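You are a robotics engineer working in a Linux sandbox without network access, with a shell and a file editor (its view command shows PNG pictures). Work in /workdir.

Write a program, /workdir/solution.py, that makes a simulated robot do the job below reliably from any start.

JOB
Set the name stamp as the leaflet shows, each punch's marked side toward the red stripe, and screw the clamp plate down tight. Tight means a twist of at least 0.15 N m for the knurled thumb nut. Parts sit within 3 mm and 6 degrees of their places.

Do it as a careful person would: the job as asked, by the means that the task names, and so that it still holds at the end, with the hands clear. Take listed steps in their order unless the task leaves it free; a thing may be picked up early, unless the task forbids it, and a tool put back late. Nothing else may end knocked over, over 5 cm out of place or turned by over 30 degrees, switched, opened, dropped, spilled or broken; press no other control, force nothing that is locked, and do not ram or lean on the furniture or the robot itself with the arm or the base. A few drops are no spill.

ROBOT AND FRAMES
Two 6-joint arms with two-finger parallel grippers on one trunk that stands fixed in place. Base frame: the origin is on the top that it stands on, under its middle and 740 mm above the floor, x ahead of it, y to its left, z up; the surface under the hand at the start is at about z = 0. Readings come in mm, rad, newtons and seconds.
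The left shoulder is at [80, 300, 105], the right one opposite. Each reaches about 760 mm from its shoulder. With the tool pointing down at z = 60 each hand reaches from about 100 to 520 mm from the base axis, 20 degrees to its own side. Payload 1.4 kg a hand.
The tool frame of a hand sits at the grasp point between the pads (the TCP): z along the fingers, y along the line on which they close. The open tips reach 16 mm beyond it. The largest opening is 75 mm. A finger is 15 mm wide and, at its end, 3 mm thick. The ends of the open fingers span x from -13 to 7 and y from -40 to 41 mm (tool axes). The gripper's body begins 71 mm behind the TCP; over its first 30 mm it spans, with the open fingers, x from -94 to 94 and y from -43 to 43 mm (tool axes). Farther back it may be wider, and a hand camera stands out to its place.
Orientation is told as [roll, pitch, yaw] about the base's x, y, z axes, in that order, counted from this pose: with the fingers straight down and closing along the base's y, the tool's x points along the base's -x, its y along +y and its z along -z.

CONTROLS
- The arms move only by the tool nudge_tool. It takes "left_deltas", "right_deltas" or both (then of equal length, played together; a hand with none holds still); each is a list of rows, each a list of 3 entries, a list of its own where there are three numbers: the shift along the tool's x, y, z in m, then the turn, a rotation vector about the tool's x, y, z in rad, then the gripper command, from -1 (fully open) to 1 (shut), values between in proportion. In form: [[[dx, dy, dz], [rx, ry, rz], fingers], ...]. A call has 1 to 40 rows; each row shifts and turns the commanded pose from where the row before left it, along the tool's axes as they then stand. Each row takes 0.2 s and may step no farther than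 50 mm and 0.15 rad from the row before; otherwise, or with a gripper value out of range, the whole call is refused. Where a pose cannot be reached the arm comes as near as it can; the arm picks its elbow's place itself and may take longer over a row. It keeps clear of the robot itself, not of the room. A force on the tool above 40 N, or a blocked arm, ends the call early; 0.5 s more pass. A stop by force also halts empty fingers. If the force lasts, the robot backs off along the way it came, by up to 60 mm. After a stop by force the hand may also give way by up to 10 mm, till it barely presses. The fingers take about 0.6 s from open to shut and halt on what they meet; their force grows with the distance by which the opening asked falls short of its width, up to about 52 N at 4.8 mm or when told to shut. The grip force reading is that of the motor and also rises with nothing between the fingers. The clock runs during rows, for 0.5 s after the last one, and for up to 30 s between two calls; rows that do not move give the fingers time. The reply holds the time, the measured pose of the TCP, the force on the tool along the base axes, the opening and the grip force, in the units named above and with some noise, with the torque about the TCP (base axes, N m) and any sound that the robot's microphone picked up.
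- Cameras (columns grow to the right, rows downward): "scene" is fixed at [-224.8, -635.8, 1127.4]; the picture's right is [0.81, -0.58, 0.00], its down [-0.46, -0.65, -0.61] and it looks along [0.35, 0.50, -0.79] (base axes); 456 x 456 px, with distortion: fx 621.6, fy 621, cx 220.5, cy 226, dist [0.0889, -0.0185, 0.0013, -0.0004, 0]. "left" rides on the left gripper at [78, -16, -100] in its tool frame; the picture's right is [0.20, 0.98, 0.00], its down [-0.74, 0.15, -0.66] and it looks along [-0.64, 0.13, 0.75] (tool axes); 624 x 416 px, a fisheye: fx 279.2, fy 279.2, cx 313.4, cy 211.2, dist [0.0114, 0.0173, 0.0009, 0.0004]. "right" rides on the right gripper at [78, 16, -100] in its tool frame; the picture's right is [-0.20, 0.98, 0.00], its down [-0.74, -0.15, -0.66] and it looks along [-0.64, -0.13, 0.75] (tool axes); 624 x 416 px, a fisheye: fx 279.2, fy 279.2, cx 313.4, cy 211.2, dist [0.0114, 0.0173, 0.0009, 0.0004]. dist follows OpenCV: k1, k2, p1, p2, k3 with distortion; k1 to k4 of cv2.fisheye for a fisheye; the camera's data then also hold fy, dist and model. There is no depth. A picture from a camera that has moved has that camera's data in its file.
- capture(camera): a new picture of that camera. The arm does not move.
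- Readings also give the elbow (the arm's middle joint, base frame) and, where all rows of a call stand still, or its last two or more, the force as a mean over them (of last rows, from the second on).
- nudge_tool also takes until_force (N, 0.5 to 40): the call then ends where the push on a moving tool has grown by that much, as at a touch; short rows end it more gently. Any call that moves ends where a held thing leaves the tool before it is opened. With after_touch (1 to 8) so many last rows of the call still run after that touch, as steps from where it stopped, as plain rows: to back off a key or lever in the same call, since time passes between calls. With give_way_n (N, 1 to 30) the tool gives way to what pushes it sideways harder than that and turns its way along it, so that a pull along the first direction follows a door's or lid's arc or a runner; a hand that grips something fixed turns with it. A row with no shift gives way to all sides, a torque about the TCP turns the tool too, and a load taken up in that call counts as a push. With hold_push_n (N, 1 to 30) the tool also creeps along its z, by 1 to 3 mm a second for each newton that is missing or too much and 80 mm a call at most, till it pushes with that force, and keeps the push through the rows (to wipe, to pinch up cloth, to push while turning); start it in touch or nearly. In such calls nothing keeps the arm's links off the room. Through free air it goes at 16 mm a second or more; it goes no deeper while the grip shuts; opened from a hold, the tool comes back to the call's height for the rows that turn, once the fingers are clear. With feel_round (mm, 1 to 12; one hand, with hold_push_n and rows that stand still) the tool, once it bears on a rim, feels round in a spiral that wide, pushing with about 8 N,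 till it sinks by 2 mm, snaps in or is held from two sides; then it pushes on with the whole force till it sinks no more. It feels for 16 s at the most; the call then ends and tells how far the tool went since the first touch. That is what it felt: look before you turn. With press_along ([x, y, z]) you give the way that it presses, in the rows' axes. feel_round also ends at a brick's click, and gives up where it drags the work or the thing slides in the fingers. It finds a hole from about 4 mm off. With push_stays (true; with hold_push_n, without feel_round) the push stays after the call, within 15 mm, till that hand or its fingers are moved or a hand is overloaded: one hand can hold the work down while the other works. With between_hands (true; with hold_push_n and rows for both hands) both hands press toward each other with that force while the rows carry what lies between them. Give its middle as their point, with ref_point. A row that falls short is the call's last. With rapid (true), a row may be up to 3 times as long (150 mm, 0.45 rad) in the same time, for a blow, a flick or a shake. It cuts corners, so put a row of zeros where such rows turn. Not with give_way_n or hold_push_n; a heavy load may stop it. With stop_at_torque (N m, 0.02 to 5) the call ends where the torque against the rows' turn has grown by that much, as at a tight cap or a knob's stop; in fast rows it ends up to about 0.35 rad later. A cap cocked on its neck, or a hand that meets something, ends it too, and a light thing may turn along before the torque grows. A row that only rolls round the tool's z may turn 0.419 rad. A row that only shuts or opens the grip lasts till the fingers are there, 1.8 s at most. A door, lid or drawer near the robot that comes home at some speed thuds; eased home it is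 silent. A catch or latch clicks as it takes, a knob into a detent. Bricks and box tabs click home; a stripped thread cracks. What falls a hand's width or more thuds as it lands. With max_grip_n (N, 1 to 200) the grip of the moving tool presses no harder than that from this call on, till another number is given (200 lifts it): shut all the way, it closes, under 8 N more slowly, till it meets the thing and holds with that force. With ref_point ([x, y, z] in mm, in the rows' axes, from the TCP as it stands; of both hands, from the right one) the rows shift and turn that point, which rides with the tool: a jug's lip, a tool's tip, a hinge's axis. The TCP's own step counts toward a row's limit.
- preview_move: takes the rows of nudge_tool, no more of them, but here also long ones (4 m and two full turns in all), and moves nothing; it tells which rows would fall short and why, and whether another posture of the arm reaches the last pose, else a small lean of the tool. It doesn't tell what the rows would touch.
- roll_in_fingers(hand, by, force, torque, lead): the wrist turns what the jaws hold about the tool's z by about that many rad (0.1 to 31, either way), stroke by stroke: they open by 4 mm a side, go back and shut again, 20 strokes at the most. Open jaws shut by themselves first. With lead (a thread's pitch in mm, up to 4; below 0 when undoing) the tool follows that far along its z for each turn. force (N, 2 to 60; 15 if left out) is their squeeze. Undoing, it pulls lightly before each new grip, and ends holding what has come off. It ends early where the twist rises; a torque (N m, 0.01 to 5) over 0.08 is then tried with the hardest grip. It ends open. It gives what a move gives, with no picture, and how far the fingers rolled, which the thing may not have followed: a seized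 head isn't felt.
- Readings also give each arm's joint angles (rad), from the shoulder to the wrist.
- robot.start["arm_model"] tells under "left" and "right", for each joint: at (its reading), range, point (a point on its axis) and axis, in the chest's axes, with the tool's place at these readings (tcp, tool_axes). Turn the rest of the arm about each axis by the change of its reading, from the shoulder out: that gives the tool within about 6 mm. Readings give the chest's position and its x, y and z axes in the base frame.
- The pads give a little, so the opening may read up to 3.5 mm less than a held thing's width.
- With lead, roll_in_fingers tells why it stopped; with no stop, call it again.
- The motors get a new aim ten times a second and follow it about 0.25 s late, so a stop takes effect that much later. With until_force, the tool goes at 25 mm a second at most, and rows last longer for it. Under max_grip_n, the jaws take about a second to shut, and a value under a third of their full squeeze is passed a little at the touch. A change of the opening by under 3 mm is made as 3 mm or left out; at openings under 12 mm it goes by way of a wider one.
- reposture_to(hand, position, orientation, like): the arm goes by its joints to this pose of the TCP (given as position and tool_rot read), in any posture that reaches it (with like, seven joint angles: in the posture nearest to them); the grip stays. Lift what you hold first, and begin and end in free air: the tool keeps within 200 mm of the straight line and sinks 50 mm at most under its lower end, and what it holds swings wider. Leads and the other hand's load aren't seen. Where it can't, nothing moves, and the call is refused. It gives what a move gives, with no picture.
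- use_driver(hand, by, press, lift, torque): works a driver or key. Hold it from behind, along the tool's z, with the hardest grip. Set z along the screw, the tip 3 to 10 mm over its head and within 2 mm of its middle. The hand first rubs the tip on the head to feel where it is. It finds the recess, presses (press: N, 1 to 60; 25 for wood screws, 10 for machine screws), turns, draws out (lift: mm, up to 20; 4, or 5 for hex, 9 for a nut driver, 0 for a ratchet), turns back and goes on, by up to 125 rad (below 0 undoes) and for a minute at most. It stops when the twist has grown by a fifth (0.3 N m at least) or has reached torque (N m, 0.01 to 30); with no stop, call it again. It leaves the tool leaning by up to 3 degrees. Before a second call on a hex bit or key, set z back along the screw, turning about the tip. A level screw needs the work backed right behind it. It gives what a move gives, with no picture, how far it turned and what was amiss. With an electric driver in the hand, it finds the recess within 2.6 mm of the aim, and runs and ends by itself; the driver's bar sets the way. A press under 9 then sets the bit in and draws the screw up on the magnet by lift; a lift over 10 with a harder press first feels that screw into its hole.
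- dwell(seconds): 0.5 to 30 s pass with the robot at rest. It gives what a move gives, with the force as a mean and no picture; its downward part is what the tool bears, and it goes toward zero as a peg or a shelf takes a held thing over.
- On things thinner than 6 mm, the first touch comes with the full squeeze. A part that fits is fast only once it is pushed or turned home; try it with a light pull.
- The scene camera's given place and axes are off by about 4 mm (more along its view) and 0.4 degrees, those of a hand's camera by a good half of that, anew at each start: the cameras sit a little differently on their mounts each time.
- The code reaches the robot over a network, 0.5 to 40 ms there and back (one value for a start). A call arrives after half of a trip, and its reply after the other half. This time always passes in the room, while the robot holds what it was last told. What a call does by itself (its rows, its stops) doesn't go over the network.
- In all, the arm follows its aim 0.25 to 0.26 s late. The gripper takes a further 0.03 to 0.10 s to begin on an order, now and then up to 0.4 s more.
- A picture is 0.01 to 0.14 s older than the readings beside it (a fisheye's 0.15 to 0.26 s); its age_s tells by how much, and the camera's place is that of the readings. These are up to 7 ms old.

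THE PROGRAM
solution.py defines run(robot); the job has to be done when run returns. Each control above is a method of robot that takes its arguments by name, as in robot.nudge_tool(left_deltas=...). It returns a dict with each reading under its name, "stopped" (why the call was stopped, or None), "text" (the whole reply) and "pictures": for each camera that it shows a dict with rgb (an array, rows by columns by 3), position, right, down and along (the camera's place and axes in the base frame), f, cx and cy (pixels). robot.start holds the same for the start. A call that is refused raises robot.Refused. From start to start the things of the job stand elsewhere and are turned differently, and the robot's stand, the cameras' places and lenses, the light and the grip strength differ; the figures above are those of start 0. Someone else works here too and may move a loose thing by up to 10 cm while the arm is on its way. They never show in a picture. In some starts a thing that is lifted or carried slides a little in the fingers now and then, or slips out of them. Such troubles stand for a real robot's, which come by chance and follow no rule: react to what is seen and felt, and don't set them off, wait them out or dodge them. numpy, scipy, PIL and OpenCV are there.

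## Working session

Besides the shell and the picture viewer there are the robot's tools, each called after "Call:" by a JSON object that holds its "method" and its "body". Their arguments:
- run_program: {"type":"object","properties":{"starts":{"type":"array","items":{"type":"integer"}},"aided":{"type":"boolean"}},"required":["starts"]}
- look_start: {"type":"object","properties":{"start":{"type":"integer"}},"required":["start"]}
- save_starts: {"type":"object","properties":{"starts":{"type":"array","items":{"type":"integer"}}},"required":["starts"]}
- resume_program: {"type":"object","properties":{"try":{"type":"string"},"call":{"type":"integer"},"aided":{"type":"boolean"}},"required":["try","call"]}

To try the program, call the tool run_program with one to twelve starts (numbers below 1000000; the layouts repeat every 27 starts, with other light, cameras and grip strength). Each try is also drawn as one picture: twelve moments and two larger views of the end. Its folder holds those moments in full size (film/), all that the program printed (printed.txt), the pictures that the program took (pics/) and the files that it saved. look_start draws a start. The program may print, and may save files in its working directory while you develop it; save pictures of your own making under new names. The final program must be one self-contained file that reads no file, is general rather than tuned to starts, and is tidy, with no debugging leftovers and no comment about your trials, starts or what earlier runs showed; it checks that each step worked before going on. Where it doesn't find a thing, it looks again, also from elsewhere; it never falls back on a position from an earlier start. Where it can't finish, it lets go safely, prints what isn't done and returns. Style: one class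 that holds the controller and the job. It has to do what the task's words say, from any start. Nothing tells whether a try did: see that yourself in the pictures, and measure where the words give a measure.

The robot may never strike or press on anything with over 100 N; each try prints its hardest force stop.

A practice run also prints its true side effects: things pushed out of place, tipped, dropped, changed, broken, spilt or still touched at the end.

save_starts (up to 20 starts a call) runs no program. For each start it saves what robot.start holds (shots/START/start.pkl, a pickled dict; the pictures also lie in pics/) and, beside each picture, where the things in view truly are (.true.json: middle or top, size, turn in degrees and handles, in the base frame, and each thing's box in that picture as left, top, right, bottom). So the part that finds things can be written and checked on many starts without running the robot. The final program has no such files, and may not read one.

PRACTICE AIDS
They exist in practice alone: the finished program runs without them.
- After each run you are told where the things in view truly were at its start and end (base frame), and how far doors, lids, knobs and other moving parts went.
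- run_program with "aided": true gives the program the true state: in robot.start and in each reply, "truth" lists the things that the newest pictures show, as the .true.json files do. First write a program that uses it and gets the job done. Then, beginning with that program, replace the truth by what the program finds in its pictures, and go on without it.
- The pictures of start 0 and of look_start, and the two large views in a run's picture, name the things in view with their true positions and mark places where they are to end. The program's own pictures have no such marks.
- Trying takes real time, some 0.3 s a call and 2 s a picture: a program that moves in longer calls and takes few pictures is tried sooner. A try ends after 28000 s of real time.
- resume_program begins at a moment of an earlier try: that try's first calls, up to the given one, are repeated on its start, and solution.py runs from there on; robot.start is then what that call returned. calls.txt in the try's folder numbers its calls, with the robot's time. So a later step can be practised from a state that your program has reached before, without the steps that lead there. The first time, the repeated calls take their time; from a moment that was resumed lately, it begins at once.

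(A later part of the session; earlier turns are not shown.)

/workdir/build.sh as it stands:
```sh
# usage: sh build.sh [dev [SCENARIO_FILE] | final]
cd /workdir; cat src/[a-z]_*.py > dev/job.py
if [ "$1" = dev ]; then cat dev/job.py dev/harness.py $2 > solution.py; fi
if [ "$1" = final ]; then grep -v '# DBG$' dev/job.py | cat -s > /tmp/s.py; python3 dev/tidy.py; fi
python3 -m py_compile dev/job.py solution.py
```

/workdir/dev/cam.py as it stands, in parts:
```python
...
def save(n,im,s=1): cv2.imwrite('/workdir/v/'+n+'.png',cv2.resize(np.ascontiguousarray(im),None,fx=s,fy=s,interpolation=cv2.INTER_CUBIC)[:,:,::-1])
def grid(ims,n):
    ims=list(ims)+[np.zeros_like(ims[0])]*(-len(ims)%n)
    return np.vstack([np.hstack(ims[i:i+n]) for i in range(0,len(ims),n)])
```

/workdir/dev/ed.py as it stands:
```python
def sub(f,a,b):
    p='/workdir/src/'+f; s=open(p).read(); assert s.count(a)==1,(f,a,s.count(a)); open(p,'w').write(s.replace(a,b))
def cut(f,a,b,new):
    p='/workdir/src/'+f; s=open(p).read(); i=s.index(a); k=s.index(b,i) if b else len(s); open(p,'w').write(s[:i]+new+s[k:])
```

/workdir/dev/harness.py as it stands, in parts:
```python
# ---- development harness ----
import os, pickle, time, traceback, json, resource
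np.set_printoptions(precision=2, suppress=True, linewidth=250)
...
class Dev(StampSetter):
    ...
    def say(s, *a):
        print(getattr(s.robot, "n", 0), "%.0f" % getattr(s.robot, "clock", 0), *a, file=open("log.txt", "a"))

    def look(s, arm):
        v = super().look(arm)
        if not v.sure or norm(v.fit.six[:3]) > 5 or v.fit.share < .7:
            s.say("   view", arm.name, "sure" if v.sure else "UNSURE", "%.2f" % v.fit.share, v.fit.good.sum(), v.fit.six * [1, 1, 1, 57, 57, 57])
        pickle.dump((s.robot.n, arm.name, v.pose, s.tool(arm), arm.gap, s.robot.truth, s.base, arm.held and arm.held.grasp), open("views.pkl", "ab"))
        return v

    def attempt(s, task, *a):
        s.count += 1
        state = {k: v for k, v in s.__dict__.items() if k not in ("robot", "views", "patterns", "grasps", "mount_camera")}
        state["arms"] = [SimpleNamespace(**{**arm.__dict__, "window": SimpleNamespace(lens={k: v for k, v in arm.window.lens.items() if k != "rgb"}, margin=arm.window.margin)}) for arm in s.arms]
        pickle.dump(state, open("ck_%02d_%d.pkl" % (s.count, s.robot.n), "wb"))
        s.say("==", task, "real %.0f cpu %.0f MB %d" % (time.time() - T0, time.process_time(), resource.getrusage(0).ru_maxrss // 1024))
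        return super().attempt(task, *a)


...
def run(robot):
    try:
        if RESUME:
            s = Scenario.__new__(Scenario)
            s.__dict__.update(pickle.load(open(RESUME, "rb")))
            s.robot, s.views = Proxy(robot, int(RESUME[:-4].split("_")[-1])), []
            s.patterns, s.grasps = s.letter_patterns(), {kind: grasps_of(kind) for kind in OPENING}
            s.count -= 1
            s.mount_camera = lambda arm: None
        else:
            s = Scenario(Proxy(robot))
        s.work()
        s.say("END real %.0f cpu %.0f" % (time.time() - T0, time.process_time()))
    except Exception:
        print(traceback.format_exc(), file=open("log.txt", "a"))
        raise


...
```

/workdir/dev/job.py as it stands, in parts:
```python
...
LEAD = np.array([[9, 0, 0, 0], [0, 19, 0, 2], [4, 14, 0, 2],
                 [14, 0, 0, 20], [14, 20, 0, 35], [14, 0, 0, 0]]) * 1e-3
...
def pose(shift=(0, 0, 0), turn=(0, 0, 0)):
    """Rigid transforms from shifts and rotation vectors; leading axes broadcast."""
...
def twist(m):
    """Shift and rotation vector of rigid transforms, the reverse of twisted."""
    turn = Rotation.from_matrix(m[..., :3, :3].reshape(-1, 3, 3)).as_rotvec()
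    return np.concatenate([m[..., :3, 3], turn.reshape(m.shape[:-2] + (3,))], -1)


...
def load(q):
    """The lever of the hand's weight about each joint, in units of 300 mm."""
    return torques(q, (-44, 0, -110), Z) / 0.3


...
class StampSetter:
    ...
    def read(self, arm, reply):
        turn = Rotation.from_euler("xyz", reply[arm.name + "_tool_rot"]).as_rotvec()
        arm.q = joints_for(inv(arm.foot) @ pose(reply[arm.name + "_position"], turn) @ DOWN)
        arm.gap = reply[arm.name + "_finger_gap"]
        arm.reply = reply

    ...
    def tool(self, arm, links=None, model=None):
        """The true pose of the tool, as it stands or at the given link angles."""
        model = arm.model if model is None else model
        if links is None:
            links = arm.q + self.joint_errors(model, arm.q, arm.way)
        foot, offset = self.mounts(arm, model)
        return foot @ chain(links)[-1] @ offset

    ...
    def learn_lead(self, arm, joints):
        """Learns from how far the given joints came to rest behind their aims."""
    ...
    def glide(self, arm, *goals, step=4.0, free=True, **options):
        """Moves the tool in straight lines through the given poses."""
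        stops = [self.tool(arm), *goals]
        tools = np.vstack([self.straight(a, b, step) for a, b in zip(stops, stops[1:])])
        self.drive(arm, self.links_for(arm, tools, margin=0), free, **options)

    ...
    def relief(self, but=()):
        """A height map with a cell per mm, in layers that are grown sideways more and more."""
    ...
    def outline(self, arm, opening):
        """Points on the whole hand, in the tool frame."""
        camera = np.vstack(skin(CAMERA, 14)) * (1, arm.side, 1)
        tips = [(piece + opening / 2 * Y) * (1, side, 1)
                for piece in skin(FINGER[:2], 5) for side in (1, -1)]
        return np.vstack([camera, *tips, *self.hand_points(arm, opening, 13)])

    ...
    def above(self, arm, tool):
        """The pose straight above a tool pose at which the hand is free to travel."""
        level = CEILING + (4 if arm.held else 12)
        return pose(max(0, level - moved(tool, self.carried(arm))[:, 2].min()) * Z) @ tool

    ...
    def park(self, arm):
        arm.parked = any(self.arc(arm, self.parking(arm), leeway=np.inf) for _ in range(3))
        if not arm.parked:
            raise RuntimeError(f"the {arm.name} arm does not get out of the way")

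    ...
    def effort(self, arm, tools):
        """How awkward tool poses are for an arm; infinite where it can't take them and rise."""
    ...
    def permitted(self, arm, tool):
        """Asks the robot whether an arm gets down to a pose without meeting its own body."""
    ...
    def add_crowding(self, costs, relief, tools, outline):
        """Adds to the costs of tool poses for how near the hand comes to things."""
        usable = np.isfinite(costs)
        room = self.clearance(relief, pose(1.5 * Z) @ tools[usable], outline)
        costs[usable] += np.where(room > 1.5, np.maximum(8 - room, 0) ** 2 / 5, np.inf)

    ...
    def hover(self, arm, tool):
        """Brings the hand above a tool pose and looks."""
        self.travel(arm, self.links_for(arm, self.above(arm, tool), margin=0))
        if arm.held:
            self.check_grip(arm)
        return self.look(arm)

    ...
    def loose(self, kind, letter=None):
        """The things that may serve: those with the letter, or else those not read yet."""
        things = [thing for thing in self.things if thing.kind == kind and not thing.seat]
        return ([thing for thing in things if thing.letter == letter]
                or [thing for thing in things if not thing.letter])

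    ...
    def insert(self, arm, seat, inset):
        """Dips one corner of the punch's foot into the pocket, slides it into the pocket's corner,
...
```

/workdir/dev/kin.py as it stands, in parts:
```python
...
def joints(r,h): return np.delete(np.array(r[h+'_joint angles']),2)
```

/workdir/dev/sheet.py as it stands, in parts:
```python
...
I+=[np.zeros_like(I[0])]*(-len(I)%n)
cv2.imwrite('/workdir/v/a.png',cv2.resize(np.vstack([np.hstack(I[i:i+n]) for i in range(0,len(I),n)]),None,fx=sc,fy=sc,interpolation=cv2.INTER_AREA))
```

```bash
cd /workdir && python3 - <<'E'
import sys; sys.path.insert(0,'dev')
from ed import *
p='dev/harness.py'; s=open(p).read()
s=s.replace('''    def attempt(s, task, *a):''','''    def learn_lead(s, arm, joints):
        pickle.dump((s.robot.n, arm.name, arm.aim.copy(), arm.q.copy(), arm.way.copy(), joints.copy(), sys._getframe(2).f_code.co_name, arm.held and arm.held.kind), open("leads.pkl", "ab"))
        super().learn_lead(arm, joints)

    def attempt(s, task, *a):''').replace("import os, pickle","import sys, os, pickle")
open(p,'w').write(s)
open('dev/sc2.py','w').write('''

class Descents(Dev):
    def open_steps(s):
        return [("survey", s.survey)] if not s.surveyed else [("descents", s.descents)]

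    def descents(s):
        r = np.random.default_rng(s.count)
        g = s.grasps["nut"]
        nuts = s.loose("nut")
        for k in range(6):
            nut, arm = nuts[r.integers(len(nuts))], s.arms[r.integers(2)]
            costs = s.effort(arm, nut.pose @ g.poses) + np.where((abs(g.leans - 10) <= 10) & (g.drawbacks == 0), 0, np.inf)
            s.add_crowding(costs, s.relief(but=[nut]), pose(14 * Z) @ nut.pose @ g.poses, s.outline(arm, 39))
            costs += 6 * r.random(len(costs))
            if costs.min() > 14:
                continue
            grasp = g.poses[costs.argmin()]
            if not s.permitted(arm, nut.pose @ grasp):
                continue
            if r.random() < 0.5:
                s.park(arm)
            arm.opening = 39
            v = s.hover(arm, pose(14 * Z) @ nut.pose @ grasp)
            goal = pose(14 * Z) @ nut.pose @ grasp
            e0 = twist(inv(s.above(arm, goal)) @ s.tool(arm))[:3]
            s.glide(arm, s.above(arm, goal), goal)
            e1 = twist(inv(goal) @ s.tool(arm))[:3]
            s.look(arm)
            e2 = twist(inv(goal) @ s.tool(arm))[:3]
            s.say("DESC", arm.name, "roll %.1f" % arm.q[5], e0, e1, e2)


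Scenario, LIMIT = Descents, 480
''')
E
sh build.sh dev dev/sc2.py
```

```text
(no output)
```

Call:
{"method": "run_program", "body": {"starts": [41,63,62,64,46,49], "aided": true}}

```text
start 41: the program crashed; ended at 480 s after 257 calls; force stops 0; side effects: none; picture: runs/023_start41/film.png
truly, at the start (base frame, mm): letter punch middle [102.0, -179.0, 8.0], turned 69.0 degrees; letter punch middle [375.0, 191.0, 25.0], turned 150.0 degrees; letter punch middle [93.0, 130.0, 8.0], turned -134.0 degrees; letter punch middle [376.0, 233.0, 25.0], turned -172.0 degrees; letter punch middle [169.0, -242.0, 25.0], turned -65.0 degrees; letter punch middle [391.0, 74.0, 25.0], turned -170.0 degrees; letter punch middle [361.0, -343.0, 25.0], turned 134.0 degrees; letter punch middle [269.0, 315.0, 25.0], turned 81.0 degrees; letter punch middle [265.0, 30.0, 25.0], turned 116.0 degrees; letter punch middle [105.0, 191.0, 8.0], turned 76.0 degrees; letter punch middle [418.0, 209.0, 25.0], turned 16.0 degrees; letter punch middle [101.0, -105.0, 8.0], turned -91.0 degrees; letter punch middle [427.0, -126.0, 25.0], turned 115.0 degrees; clamp plate middle [210.0, 0.0, 22.0], turned -90.0 degrees; knurled thumb nut middle [442.0, 140.0, 14.0], turned 154.0 degrees; knurled thumb nut middle [429.0, -200.0, 14.0], turned 86.0 degrees
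truly, at the end (base frame, mm): letter punch middle [102.0, -179.0, 8.0], turned 69.0 degrees; letter punch middle [375.0, 191.0, 25.0], turned 150.0 degrees; letter punch middle [93.0, 130.0, 8.0], turned -134.0 degrees; letter punch middle [376.0, 233.0, 25.0], turned -172.0 degrees; letter punch middle [169.0, -242.0, 25.0], turned -65.0 degrees; letter punch middle [391.0, 74.0, 25.0], turned -170.0 degrees; letter punch middle [361.0, -343.0, 25.0], turned 134.0 degrees; letter punch middle [269.0, 315.0, 25.0], turned 81.0 degrees; letter punch middle [265.0, 30.0, 25.0], turned 116.0 degrees; letter punch middle [105.0, 191.0, 8.0], turned 76.0 degrees; letter punch middle [418.0, 209.0, 25.0], turned 16.0 degrees; letter punch middle [101.0, -105.0, 8.0], turned -91.0 degrees; letter punch middle [427.0, -126.0, 25.0], turned 115.0 degrees; clamp plate middle [210.0, 0.0, 22.0], turned -90.0 degrees; knurled thumb nut middle [442.0, 140.0, 14.0], turned 154.0 degrees; knurled thumb nut middle [429.0, -200.0, 14.0], turned 86.0 degrees
Traceback (most recent call last):
  File "solution.py", line 1954, in run
    s.work()
    ~~~~~~^^
  File "solution.py", line 1875, in work
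    self.troubles = 0 if self.attempt(task, self.recover, step) else self.troubles + 1
                         ~~~~~~~~~~~~^^^^^^^^^^^^^^^^^^^^^^^^^^
  File "solution.py", line 1937, in attempt
    return super().attempt(task, *a)
           ~~~~~~~~~~~~~~~^^^^^^^^^^
  File "solution.py", line 1857, in attempt
    action()
    ~~~~~~^^
  File "solution.py", line 1980, in descents
    if not s.permitted(arm, nut.pose @ grasp):
           ~~~~~~~~~~~^^^^^^^^^^^^^^^^^^^^^^^
  File "solution.py", line 1350, in permitted
    answer = self.robot.preview_move(**self.rows(arm, aims))["text"]
             ~~~~~~~~~~~~~~~~~~~~~~~^^^^^^^^^^^^^^^^^^^^^^^^
  File "solution.py", line 1902, in call
    raise KeyError("time limit of the harness")
KeyError: 'time limit of the harness'

start 63: the program crashed; ended at 482 s after 252 calls; force stops 0; side effects: none; picture: runs/023_start63/film.png
truly, at the start (base frame, mm): letter punch middle [102.0, -155.0, 8.0], turned -95.0 degrees; letter punch middle [394.0, 111.0, 25.0], turned -9.0 degrees; letter punch middle [144.0, -75.0, 25.0], turned -147.0 degrees; letter punch middle [450.0, -27.0, 25.0], turned 7.0 degrees; letter punch middle [138.0, 50.0, 25.0], turned 170.0 degrees; letter punch middle [258.0, 200.0, 25.0], turned 140.0 degrees; letter punch middle [330.0, -339.0, 25.0], turned -80.0 degrees; letter punch middle [305.0, 294.0, 25.0], turned -73.0 degrees; letter punch middle [452.0, -113.0, 25.0], turned -37.0 degrees; letter punch middle [161.0, 198.0, 25.0], turned 144.0 degrees; letter punch middle [423.0, 36.0, 25.0], turned -86.0 degrees; letter punch middle [185.0, -338.0, 25.0], turned -90.0 degrees; letter punch middle [296.0, 155.0, 25.0], turned 122.0 degrees; clamp plate middle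 [210.0, 0.0, 22.0], turned -90.0 degrees; knurled thumb nut middle [386.0, 225.0, 14.0], turned -97.0 degrees; knurled thumb nut middle [403.0, -155.0, 14.0], turned 107.0 degrees
truly, at the end (base frame, mm): letter punch middle [394.0, 111.0, 25.0], turned -9.0 degrees; letter punch middle [450.0, -27.0, 25.0], turned 7.0 degrees; letter punch middle [138.0, 50.0, 25.0], turned 170.0 degrees; letter punch middle [258.0, 200.0, 25.0], turned 140.0 degrees; letter punch middle [330.0, -339.0, 25.0], turned -80.0 degrees; letter punch middle [305.0, 294.0, 25.0], turned -73.0 degrees; letter punch middle [452.0, -113.0, 25.0], turned -37.0 degrees; letter punch middle [161.0, 198.0, 25.0], turned 144.0 degrees; letter punch middle [423.0, 36.0, 25.0], turned -86.0 degrees; letter punch middle [185.0, -338.0, 25.0], turned -90.0 degrees; letter punch middle [296.0, 155.0, 25.0], turned 122.0 degrees; clamp plate middle [210.0, 0.0, 22.0], turned -90.0 degrees; knurled thumb nut middle [386.0, 225.0, 14.0], turned -97.0 degrees; knurled thumb nut middle [403.0, -155.0, 14.0], turned 107.0 degrees; spare punch middle [276.0, -276.0, 25.0], turned -85.0 degrees; stamp holder middle [325.0, 0.0, 26.0], turned -90.0 degrees
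Traceback (most recent call last):
  File "solution.py", line 1954, in run
    s.work()
    ~~~~~~^^
  File "solution.py", line 1875, in work
    self.troubles = 0 if self.attempt(task, self.recover, step) else self.troubles + 1
                         ~~~~~~~~~~~~^^^^^^^^^^^^^^^^^^^^^^^^^^
  File "solution.py", line 1937, in attempt
    return super().attempt(task, *a)
           ~~~~~~~~~~~~~~~^^^^^^^^^^
  File "solution.py", line 1857, in attempt
    action()
    ~~~~~~^^
  File "solution.py", line 1990, in descents
    s.look(arm)
    ~~~~~~^^^^^
  File "solution.py", line 1921, in look
    v = super().look(arm)
  File "solution.py", line 754, in look
    picture = self.robot.capture(camera=arm.name)["pictures"][arm.name]
              ~~~~~~~~~~~~~~~~~~^^^^^^^^^^^^^^^^^
  File "solution.py", line 1902, in call
    raise KeyError("time limit of the harness")
KeyError: 'time limit of the harness'

start 62: the program crashed; ended at 482 s after 250 calls; force stops 0; side effects: none; picture: runs/023_start62/film.png
truly, at the start (base frame, mm): letter punch middle [221.0, -192.0, 25.0], turned -116.0 degrees; letter punch middle [315.0, 137.0, 25.0], turned -145.0 degrees; letter punch middle [270.0, 430.0, 25.0], turned -78.0 degrees; letter punch middle [447.0, 165.0, 25.0], turned -163.0 degrees; letter punch middle [262.0, -78.0, 25.0], turned 8.0 degrees; letter punch middle [443.0, 43.0, 25.0], turned -66.0 degrees; letter punch middle [429.0, -151.0, 25.0], turned 18.0 degrees; letter punch middle [498.0, 426.0, 25.0], turned -45.0 degrees; letter punch middle [395.0, -25.0, 25.0], turned -51.0 degrees; letter punch middle [285.0, 337.0, 25.0], turned -2.0 degrees; letter punch middle [528.0, 224.0, 8.0], turned -135.0 degrees; letter punch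 middle [173.0, -141.0, 16.0], turned -83.0 degrees; letter punch middle [442.0, 127.0, 25.0], turned 102.0 degrees; clamp plate middle [260.0, 150.0, 22.0], turned -90.0 degrees; knurled thumb nut middle [459.0, 236.0, 14.0], turned 65.0 degrees; knurled thumb nut middle [458.0, -23.0, 14.0], turned 76.0 degrees
truly, at the end (base frame, mm): letter punch middle [315.0, 137.0, 25.0], turned -145.0 degrees; letter punch middle [270.0, 430.0, 25.0], turned -78.0 degrees; letter punch middle [447.0, 165.0, 25.0], turned -163.0 degrees; letter punch middle [262.0, -78.0, 25.0], turned 8.0 degrees; letter punch middle [443.0, 43.0, 25.0], turned -66.0 degrees; letter punch middle [429.0, -151.0, 25.0], turned 18.0 degrees; letter punch middle [498.0, 426.0, 25.0], turned -45.0 degrees; letter punch middle [395.0, -25.0, 25.0], turned -51.0 degrees; letter punch middle [285.0, 337.0, 25.0], turned -2.0 degrees; letter punch middle [528.0, 224.0, 8.0], turned -135.0 degrees; letter punch middle [173.0, -141.0, 16.0], turned -83.0 degrees; letter punch middle [442.0, 127.0, 25.0], turned 102.0 degrees; clamp plate middle [260.0, 150.0, 22.0], turned -90.0 degrees; knurled thumb nut middle [459.0, 236.0, 14.0], turned 65.0 degrees; knurled thumb nut middle [458.0, -23.0, 14.0], turned 76.0 degrees; spare punch middle [326.0, -30.0, 25.0], turned -84.0 degrees
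Traceback (most recent call last):
  File "solution.py", line 1954, in run
    s.work()
    ~~~~~~^^
  File "solution.py", line 1875, in work
    self.troubles = 0 if self.attempt(task, self.recover, step) else self.troubles + 1
                         ~~~~~~~~~~~~^^^^^^^^^^^^^^^^^^^^^^^^^^
  File "solution.py", line 1937, in attempt
    return super().attempt(task, *a)
           ~~~~~~~~~~~~~~~^^^^^^^^^^
  File "solution.py", line 1857, in attempt
    action()
    ~~~~~~^^
  File "solution.py", line 1990, in descents
    s.look(arm)
    ~~~~~~^^^^^
  File "solution.py", line 1921, in look
    v = super().look(arm)
  File "solution.py", line 754, in look
    picture = self.robot.capture(camera=arm.name)["pictures"][arm.name]
              ~~~~~~~~~~~~~~~~~~^^^^^^^^^^^^^^^^^
  File "solution.py", line 1902, in call
    raise KeyError("time limit of the harness")
KeyError: 'time limit of the harness'

start 64: the program crashed; ended at 480 s after 254 calls; force stops 0; side effects: none; picture: runs/023_start64/film.png
truly, at the start (base frame, mm): letter punch middle [186.0, -157.0, 25.0], turned 12.0 degrees; letter punch middle [495.0, 323.0, 25.0], turned 75.0 degrees; letter punch middle [159.0, 297.0, 16.0], turned -13.0 degrees; letter punch middle [494.0, 258.0, 25.0], turned 82.0 degrees; letter punch middle [152.0, 95.0, 8.0], turned -68.0 degrees; letter punch middle [383.0, 316.0, 25.0], turned 39.0 degrees; letter punch middle [452.0, -175.0, 25.0], turned 134.0 degrees; letter punch middle [403.0, 443.0, 25.0], turned -123.0 degrees; letter punch middle [430.0, -116.0, 25.0], turned -100.0 degrees; letter punch middle [204.0, 125.0, 25.0], turned 109.0 degrees; letter punch middle [490.0, 225.0, 25.0], turned 135.0 degrees; letter punch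 middle [199.0, -67.0, 25.0], turned -136.0 degrees; letter punch middle [435.0, -21.0, 25.0], turned -154.0 degrees; clamp plate middle [260.0, 100.0, 22.0], turned -90.0 degrees; knurled thumb nut middle [447.0, 28.0, 14.0], turned 92.0 degrees; knurled thumb nut middle [438.0, 112.0, 14.0], turned -135.0 degrees
truly, at the end (base frame, mm): letter punch middle [495.0, 323.0, 25.0], turned 75.0 degrees; letter punch middle [159.0, 297.0, 16.0], turned -13.0 degrees; letter punch middle [494.0, 258.0, 25.0], turned 82.0 degrees; letter punch middle [152.0, 95.0, 8.0], turned -68.0 degrees; letter punch middle [383.0, 316.0, 25.0], turned 39.0 degrees; letter punch middle [452.0, -175.0, 25.0], turned 134.0 degrees; letter punch middle [403.0, 443.0, 25.0], turned -123.0 degrees; letter punch middle [430.0, -116.0, 25.0], turned -100.0 degrees; letter punch middle [204.0, 125.0, 25.0], turned 109.0 degrees; letter punch middle [490.0, 225.0, 25.0], turned 135.0 degrees; letter punch middle [199.0, -67.0, 25.0], turned -136.0 degrees; letter punch middle [435.0, -21.0, 25.0], turned -154.0 degrees; clamp plate middle [260.0, 100.0, 22.0], turned -90.0 degrees; knurled thumb nut middle [447.0, 28.0, 14.0], turned 92.0 degrees; knurled thumb nut middle [438.0, 112.0, 14.0], turned -135.0 degrees; stamp holder middle [375.0, 100.0, 26.0], turned -90.0 degrees
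Traceback (most recent call last):
  File "solution.py", line 1954, in run
    s.work()
    ~~~~~~^^
  File "solution.py", line 1875, in work
    self.troubles = 0 if self.attempt(task, self.recover, step) else self.troubles + 1
                         ~~~~~~~~~~~~^^^^^^^^^^^^^^^^^^^^^^^^^^
  File "solution.py", line 1937, in attempt
    return super().attempt(task, *a)
           ~~~~~~~~~~~~~~~^^^^^^^^^^
  File "solution.py", line 1857, in attempt
    action()
    ~~~~~~^^
  File "solution.py", line 1990, in descents
    s.look(arm)
    ~~~~~~^^^^^
  File "solution.py", line 1921, in look
    v = super().look(arm)
  File "solution.py", line 754, in look
    picture = self.robot.capture(camera=arm.name)["pictures"][arm.name]
              ~~~~~~~~~~~~~~~~~~^^^^^^^^^^^^^^^^^
  File "solution.py", line 1902, in call
    raise KeyError("time limit of the harness")
KeyError: 'time limit of the harness'

start 46: the program crashed; ended at 482 s after 243 calls; force stops 0; side effects: none; picture: runs/023_start46/film.png
truly, at the start (base frame, mm): letter punch middle [113.0, -165.0, 16.0], turned 71.0 degrees; letter punch middle [289.0, 57.0, 25.0], turned -92.0 degrees; letter punch middle [105.0, -63.0, 8.0], turned 92.0 degrees; letter punch middle [250.0, 86.0, 25.0], turned 3.0 degrees; letter punch middle [178.0, -434.0, 25.0], turned -9.0 degrees; letter punch middle [378.0, 54.0, 25.0], turned -38.0 degrees; letter punch middle [383.0, -373.0, 25.0], turned -14.0 degrees; letter punch middle [380.0, 142.0, 25.0], turned -67.0 degrees; letter punch middle [432.0, -122.0, 25.0], turned 139.0 degrees; letter punch middle [395.0, -36.0, 25.0], turned -105.0 degrees; letter punch middle [166.0, -382.0, 25.0], turned -87.0 degrees; letter punch middle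 [420.0, -81.0, 25.0], turned 136.0 degrees; clamp plate middle [210.0, -100.0, 22.0], turned -90.0 degrees; knurled thumb nut middle [435.0, 17.0, 14.0], turned 73.0 degrees; knurled thumb nut middle [447.0, -235.0, 14.0], turned 172.0 degrees; spare punch middle [276.0, -280.0, 25.0], turned -84.0 degrees
truly, at the end (base frame, mm): letter punch middle [113.0, -165.0, 16.0], turned 71.0 degrees; letter punch middle [289.0, 57.0, 25.0], turned -92.0 degrees; letter punch middle [105.0, -63.0, 8.0], turned 92.0 degrees; letter punch middle [250.0, 86.0, 25.0], turned 3.0 degrees; letter punch middle [178.0, -434.0, 25.0], turned -9.0 degrees; letter punch middle [378.0, 54.0, 25.0], turned -38.0 degrees; letter punch middle [383.0, -373.0, 25.0], turned -14.0 degrees; letter punch middle [380.0, 142.0, 25.0], turned -67.0 degrees; letter punch middle [432.0, -122.0, 25.0], turned 139.0 degrees; letter punch middle [395.0, -36.0, 25.0], turned -105.0 degrees; letter punch middle [166.0, -382.0, 25.0], turned -87.0 degrees; letter punch middle [420.0, -81.0, 25.0], turned 136.0 degrees; clamp plate middle [210.0, -100.0, 22.0], turned -90.0 degrees; knurled thumb nut middle [435.0, 17.0, 14.0], turned 73.0 degrees; knurled thumb nut middle [447.0, -235.0, 14.0], turned 172.0 degrees; spare punch middle [276.0, -280.0, 25.0], turned -84.0 degrees
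Traceback (most recent call last):
  File "solution.py", line 1954, in run
    s.work()
    ~~~~~~^^
  File "solution.py", line 1875, in work
    self.troubles = 0 if self.attempt(task, self.recover, step) else self.troubles + 1
                         ~~~~~~~~~~~~^^^^^^^^^^^^^^^^^^^^^^^^^^
  File "solution.py", line 1937, in attempt
    return super().attempt(task, *a)
           ~~~~~~~~~~~~~~~^^^^^^^^^^
  File "solution.py", line 1857, in attempt
    action()
    ~~~~~~^^
  File "solution.py", line 1985, in descents
    v = s.hover(arm, pose(14 * Z) @ nut.pose @ grasp)
  File "solution.py", line 1428, in hover
    return self.look(arm)
           ~~~~~~~~~^^^^^
  File "solution.py", line 1921, in look
    v = super().look(arm)
  File "solution.py", line 754, in look
    picture = self.robot.capture(camera=arm.name)["pictures"][arm.name]
              ~~~~~~~~~~~~~~~~~~^^^^^^^^^^^^^^^^^
  File "solution.py", line 1902, in call
    raise KeyError("time limit of the harness")
KeyError: 'time limit of the harness'

start 49: the program crashed; ended at 482 s after 258 calls; force stops 0; side effects: none; picture: runs/023_start49/film.png
truly, at the start (base frame, mm): letter punch middle [291.0, -217.0, 25.0], turned 117.0 degrees; letter punch middle [504.0, 355.0, 25.0], turned -72.0 degrees; letter punch middle [200.0, 243.0, 25.0], turned -22.0 degrees; letter punch middle [462.0, 306.0, 25.0], turned -74.0 degrees; letter punch middle [208.0, 167.0, 25.0], turned -104.0 degrees; letter punch middle [495.0, 116.0, 25.0], turned 0.0 degrees; letter punch middle [471.0, -97.0, 25.0], turned 66.0 degrees; letter punch middle [479.0, 432.0, 25.0], turned -169.0 degrees; letter punch middle [441.0, 91.0, 25.0], turned -51.0 degrees; letter punch middle [148.0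, 467.0, 8.0], turned 161.0 degrees; letter punch middle [316.0, 285.0, 25.0], turned 91.0 degrees; letter punch middle [175.0, -69.0, 16.0], turned 90.0 degrees; letter punch middle [311.0, 164.0, 25.0], turned -148.0 degrees; clamp plate middle [260.0, 150.0, 22.0], turned -90.0 degrees; knurled thumb nut middle [467.0, 207.0, 14.0], turned -129.0 degrees; knurled thumb nut middle [423.0, -31.0, 14.0], turned 4.0 degrees
truly, at the end (base frame, mm): letter punch middle [291.0, -217.0, 25.0], turned 117.0 degrees; letter punch middle [504.0, 355.0, 25.0], turned -72.0 degrees; letter punch middle [200.0, 243.0, 25.0], turned -22.0 degrees; letter punch middle [462.0, 306.0, 25.0], turned -74.0 degrees; letter punch middle [208.0, 167.0, 25.0], turned -104.0 degrees; letter punch middle [495.0, 116.0, 25.0], turned 0.0 degrees; letter punch middle [471.0, -97.0, 25.0], turned 66.0 degrees; letter punch middle [479.0, 432.0, 25.0], turned -169.0 degrees; letter punch middle [441.0, 91.0, 25.0], turned -51.0 degrees; letter punch middle [148.0, 467.0, 8.0], turned 161.0 degrees; letter punch middle [175.0, -69.0, 16.0], turned 90.0 degrees; letter punch middle [311.0, 164.0, 25.0], turned -148.0 degrees; clamp plate middle [260.0, 150.0, 22.0], turned -90.0 degrees; knurled thumb nut middle [467.0, 207.0, 14.0], turned -129.0 degrees; knurled thumb nut middle [423.0, -31.0, 14.0], turned 4.0 degrees; spare punch middle [326.0, -30.0, 25.0], turned -84.0 degrees
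Traceback (most recent call last):
  File "solution.py", line 1954, in run
    s.work()
    ~~~~~~^^
  File "solution.py", line 1875, in work
    self.troubles = 0 if self.attempt(task, self.recover, step) else self.troubles + 1
                         ~~~~~~~~~~~~^^^^^^^^^^^^^^^^^^^^^^^^^^
  File "solution.py", line 1937, in attempt
    return super().attempt(task, *a)
           ~~~~~~~~~~~~~~~^^^^^^^^^^
  File "solution.py", line 1857, in attempt
    action()
    ~~~~~~^^
  File "solution.py", line 1985, in descents
    v = s.hover(arm, pose(14 * Z) @ nut.pose @ grasp)
  File "solution.py", line 1428, in hover
    return self.look(arm)
           ~~~~~~~~~^^^^^
  File "solution.py", line 1921, in look
    v = super().look(arm)
  File "solution.py", line 754, in look
    picture = self.robot.capture(camera=arm.name)["pictures"][arm.name]
              ~~~~~~~~~~~~~~~~~~^^^^^^^^^^^^^^^^^
  File "solution.py", line 1902, in call
    raise KeyError("time limit of the harness")
KeyError: 'time limit of the harness'
```

```bash
cd /workdir && python3 - <<'E'
p='dev/harness.py'; s=open(p).read()
s=s.replace('''    except Exception:
        print(traceback''','''    except TimeoutError:
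        print("cut by the harness")
    except Exception:
        print(traceback''').replace('raise KeyError("time limit of the harness")','raise TimeoutError("time limit of the harness")')
open(p,'w').write(s)
import glob,re,numpy as np
np.set_printoptions(precision=2,suppress=True,linewidth=200)
rows=[]
for f in sorted(glob.glob('runs/023_*/log.txt')):
    for l in open(f):
        if 'DESC' in l:
            v=[float(x) for x in re.findall(r'-?\d+\.\d*',l)]; rows.append(v)
            if max(np.hypot(*v[4:6]),np.hypot(*v[7:9]))>4.5: print(f[9:16],l.strip())
r=np.array(rows); print(len(r)); print('rms',np.sqrt((r**2).mean(0))); print('max',abs(r).max(0)); print('look change rms',np.sqrt(((r[:,7:]-r[:,4:7])**2).mean(0)))
E
```

```text
start46 67 155 DESC right roll 0.3 [-1.87 -1.8   3.35] [ 4.47 -0.48  3.75] [ 4.83 -0.66  4.21]
start62 214 410 DESC right roll 0.3 [3.31 0.54 2.25] [-3.46 -2.54 -2.12] [-3.91 -3.19 -2.32]
start64 104 200 DESC left roll 0.9 [ 1.38  1.39 -1.25] [ 3.91 -2.32  2.88] [ 4.15 -2.02  2.86]
start64 111 215 DESC left roll -0.9 [ 0.12 -1.8   0.81] [2.75 3.69 3.32] [2.58 2.63 3.44]
start64 136 255 DESC right roll -0.4 [-4.24 -1.3  -0.2 ] [-3.95 -1.49 -1.15] [-4.27 -1.71 -1.14]
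164
rms [0.79 1.77 1.43 1.5  1.57 1.12 1.62 1.6  1.1  1.64]
max [1.8  6.06 5.33 6.96 4.47 3.69 6.35 4.83 3.59 6.21]
look change rms [0.4  0.41 0.36]
```

```bash
cd /workdir && grep -h "plan plate" runs/022_start{41,63}/log.txt; cat > dev/t40.py <<'E'
import sys,pickle,glob; sys.path.insert(0,'/workdir/dev')
from job import *
np.set_printoptions(precision=2,suppress=True,linewidth=200)
def data(pat):
    out=[]
    for f in sorted(glob.glob(pat)):
        fh=open(f,'rb'); recs=[]
        while True:
            try: recs.append(pickle.load(fh))
            except EOFError: break
        for name in ('left','right'):
            rs=[r for r in recs if r[1]==name]
            if not rs: continue
            q=np.array([r[3] for r in rs]); w=np.array([r[4] for r in rs]); L=load(q)
            out.append(dict(y=np.array([r[2] for r in rs])-q,q=q,T=np.stack([w,w*abs(L),np.ones_like(L),L],-1),m=np.array([r[5] for r in rs]),kind=np.array([r[6] for r in rs]),held=[r[7] for r in rs],f=f))
    return out
def run(D,qf0,qo0,qf1,qo1,R,p0=3):
    res=[];kinds=[]
    for d in D:
        x=LEAD.copy()*1e3; P=np.tile(np.eye(4)*p0**2,(6,1,1)).astype(float); last=d['q'][0]
        for y,q,T,m,k in zip(d['y']*1e3,d['q'],d['T'],d['m'],d['kind']):
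            g=min(abs(q-last).max(),1); last=q
            P[:,0,0]+=qf0**2+qf1**2*g; P[:,2,2]+=qo0**2+qo1**2*g
            e=y-(T*x).sum(1); res.append(np.where(m,e,np.nan)); kinds.append(k)
            PT=np.einsum('jab,jb->ja',P,T); K=PT/((PT*T).sum(1)+R**2)[:,None]*m[:,None]
            x+=K*np.clip(e,-20,20)[:,None]; P-=K[:,:,None]*PT[:,None,:]
    return np.array(res),np.array(kinds)
if __name__=='__main__':
    D=data(sys.argv[1])
    for par in ((1,1.5,0,0,2),(.3,.5,1,4,2),(.3,.5,1,2,2),(.1,.3,.5,2,2),(.1,.1,.1,.1,2),(.1,.3,2,.5,2),(.3,.3,3,3,2),(.1,.1,.5,.5,2),(.1,.1,.3,.3,4)):
        r,k=run(D,*par)
        print(par,*[ (kk,np.sqrt(np.nanmean(r[k==kk]**2,0))) for kk in ('arc','glide','settle') if (k==kk).any()])
E
python3 dev/t40.py 'runs/023_*/leads.pkl'
```

```text
644 1326   plan plate [-85.   0.] 0.5 direct left 15.0 0.0
784 1554   plan plate [-85.   0.] 0.5 direct left 15.0 0.0
(1, 1.5, 0, 0, 2) ('arc', array([3.51, 5.15, 7.85, 5.59, 4.07, 4.54])) ('glide', array([2.3 , 4.23, 6.87, 5.66, 3.08, 4.28]))
(0.3, 0.5, 1, 4, 2) ('arc', array([3.69, 5.36, 8.16, 5.9 , 4.35, 4.79])) ('glide', array([2.57, 4.45, 7.45, 6.12, 3.4 , 4.74]))
(0.3, 0.5, 1, 2, 2) ('arc', array([3.51, 5.13, 7.82, 5.62, 4.1 , 4.54])) ('glide', array([2.35, 4.18, 6.85, 5.74, 3.06, 4.37]))
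(0.1, 0.3, 0.5, 2, 2) ('arc', array([3.46, 5.03, 7.64, 5.58, 4.06, 4.49])) ('glide', array([2.32, 4.04, 6.82, 5.6 , 3.03, 4.27]))
(0.1, 0.1, 0.1, 0.1, 2) ('arc', array([3.36, 4.77, 7.24, 5.24, 3.65, 4.16])) ('glide', array([1.98, 3.99, 6.84, 5.27, 2.61, 3.71]))
(0.1, 0.3, 2, 0.5, 2) ('arc', array([3.63, 5.12, 7.77, 5.68, 3.98, 4.52])) ('glide', array([2.04, 4.67, 7.99, 5.64, 3.32, 4.16]))
(0.3, 0.3, 3, 3, 2) ('arc', array([3.72, 5.45, 8.26, 5.86, 4.32, 4.74])) ('glide', array([2.5 , 4.77, 7.41, 6.14, 3.47, 4.71]))
(0.1, 0.1, 0.5, 0.5, 2) ('arc', array([3.33, 4.74, 7.24, 5.27, 3.72, 4.2 ])) ('glide', array([1.93, 3.92, 6.66, 5.18, 2.65, 3.66]))
(0.1, 0.1, 0.3, 0.3, 4) ('arc', array([3.25, 4.72, 7.19, 5.19, 3.58, 4.06])) ('glide', array([1.99, 3.98, 6.85, 5.27, 2.61, 3.71]))
```

```bash
cd /workdir && cat > dev/t41.py <<'E'
from t40 import *
import matplotlib; matplotlib.use('Agg'); import matplotlib.pyplot as plt
D=data('/workdir/runs/023_*/leads.pkl')
fig,ax=plt.subplots(4,4,figsize=(16,11))
for r,d in enumerate(D[:4]):
    for c,j in enumerate((0,1,2,3)):
        m=d['m'][:,j]; w=d['T'][m,j,0]
        ax[r,c].scatter(d['q'][m,j],d['y'][m,j]*1e3,c=np.where(w>0,'r','b'),s=np.where(d['kind'][m]=='arc',10,35)); ax[r,c].set_title(f'{d["f"][-20:-10]} j{j}')
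plt.tight_layout(); plt.savefig('/workdir/v/a.png',dpi=75)
E
cd dev && python3 t41.py 2>&1 | tail -3
```

```text
    import matplotlib; matplotlib.use('Agg'); import matplotlib.pyplot as plt
    ^^^^^^^^^^^^^^^^^
ModuleNotFoundError: No module named 'matplotlib'
```

```bash
cd /workdir && cat > dev/t41.py <<'E'
from t40 import *
import cam
D=data('/workdir/runs/023_*/leads.pkl')
ims=[]
for d in D[:4]:
    for j in (0,1,2,3):
        im=np.full((230,310,3),255,np.uint8); m=d['m'][:,j]; w=d['T'][m,j,0]; q=d['q'][m,j]; y=d['y'][m,j]*1e3
        for g in range(-40,41,10): cv2.line(im,(0,115-int(g*2.4)),(309,115-int(g*2.4)),(220,220,220) if g else (120,120,120))
        for a,b,s,k in zip(q,y,w,d['kind'][m]): cv2.circle(im,(int(8+294*(a-q.min())/np.ptp(q)),int(115-b*2.4)),2 if k=='arc' else 4,(220,0,0) if s>0 else (0,0,220),-1 if k=='arc' else 1)
        cv2.putText(im,f'{d["f"][-17:-10]} j{j} {q.min():.2f}..{q.max():.2f}',(3,12),0,.45,(0,0,0)); ims.append(im)
cam.save('a',cam.grid(ims,4))
E
cd dev && python3 t41.py 2>&1 | tail -3; ls -la /workdir/v/a.png
```

```text
-rw-r--r-- 1 agent agent 39269 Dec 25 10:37 /workdir/v/a.png
```

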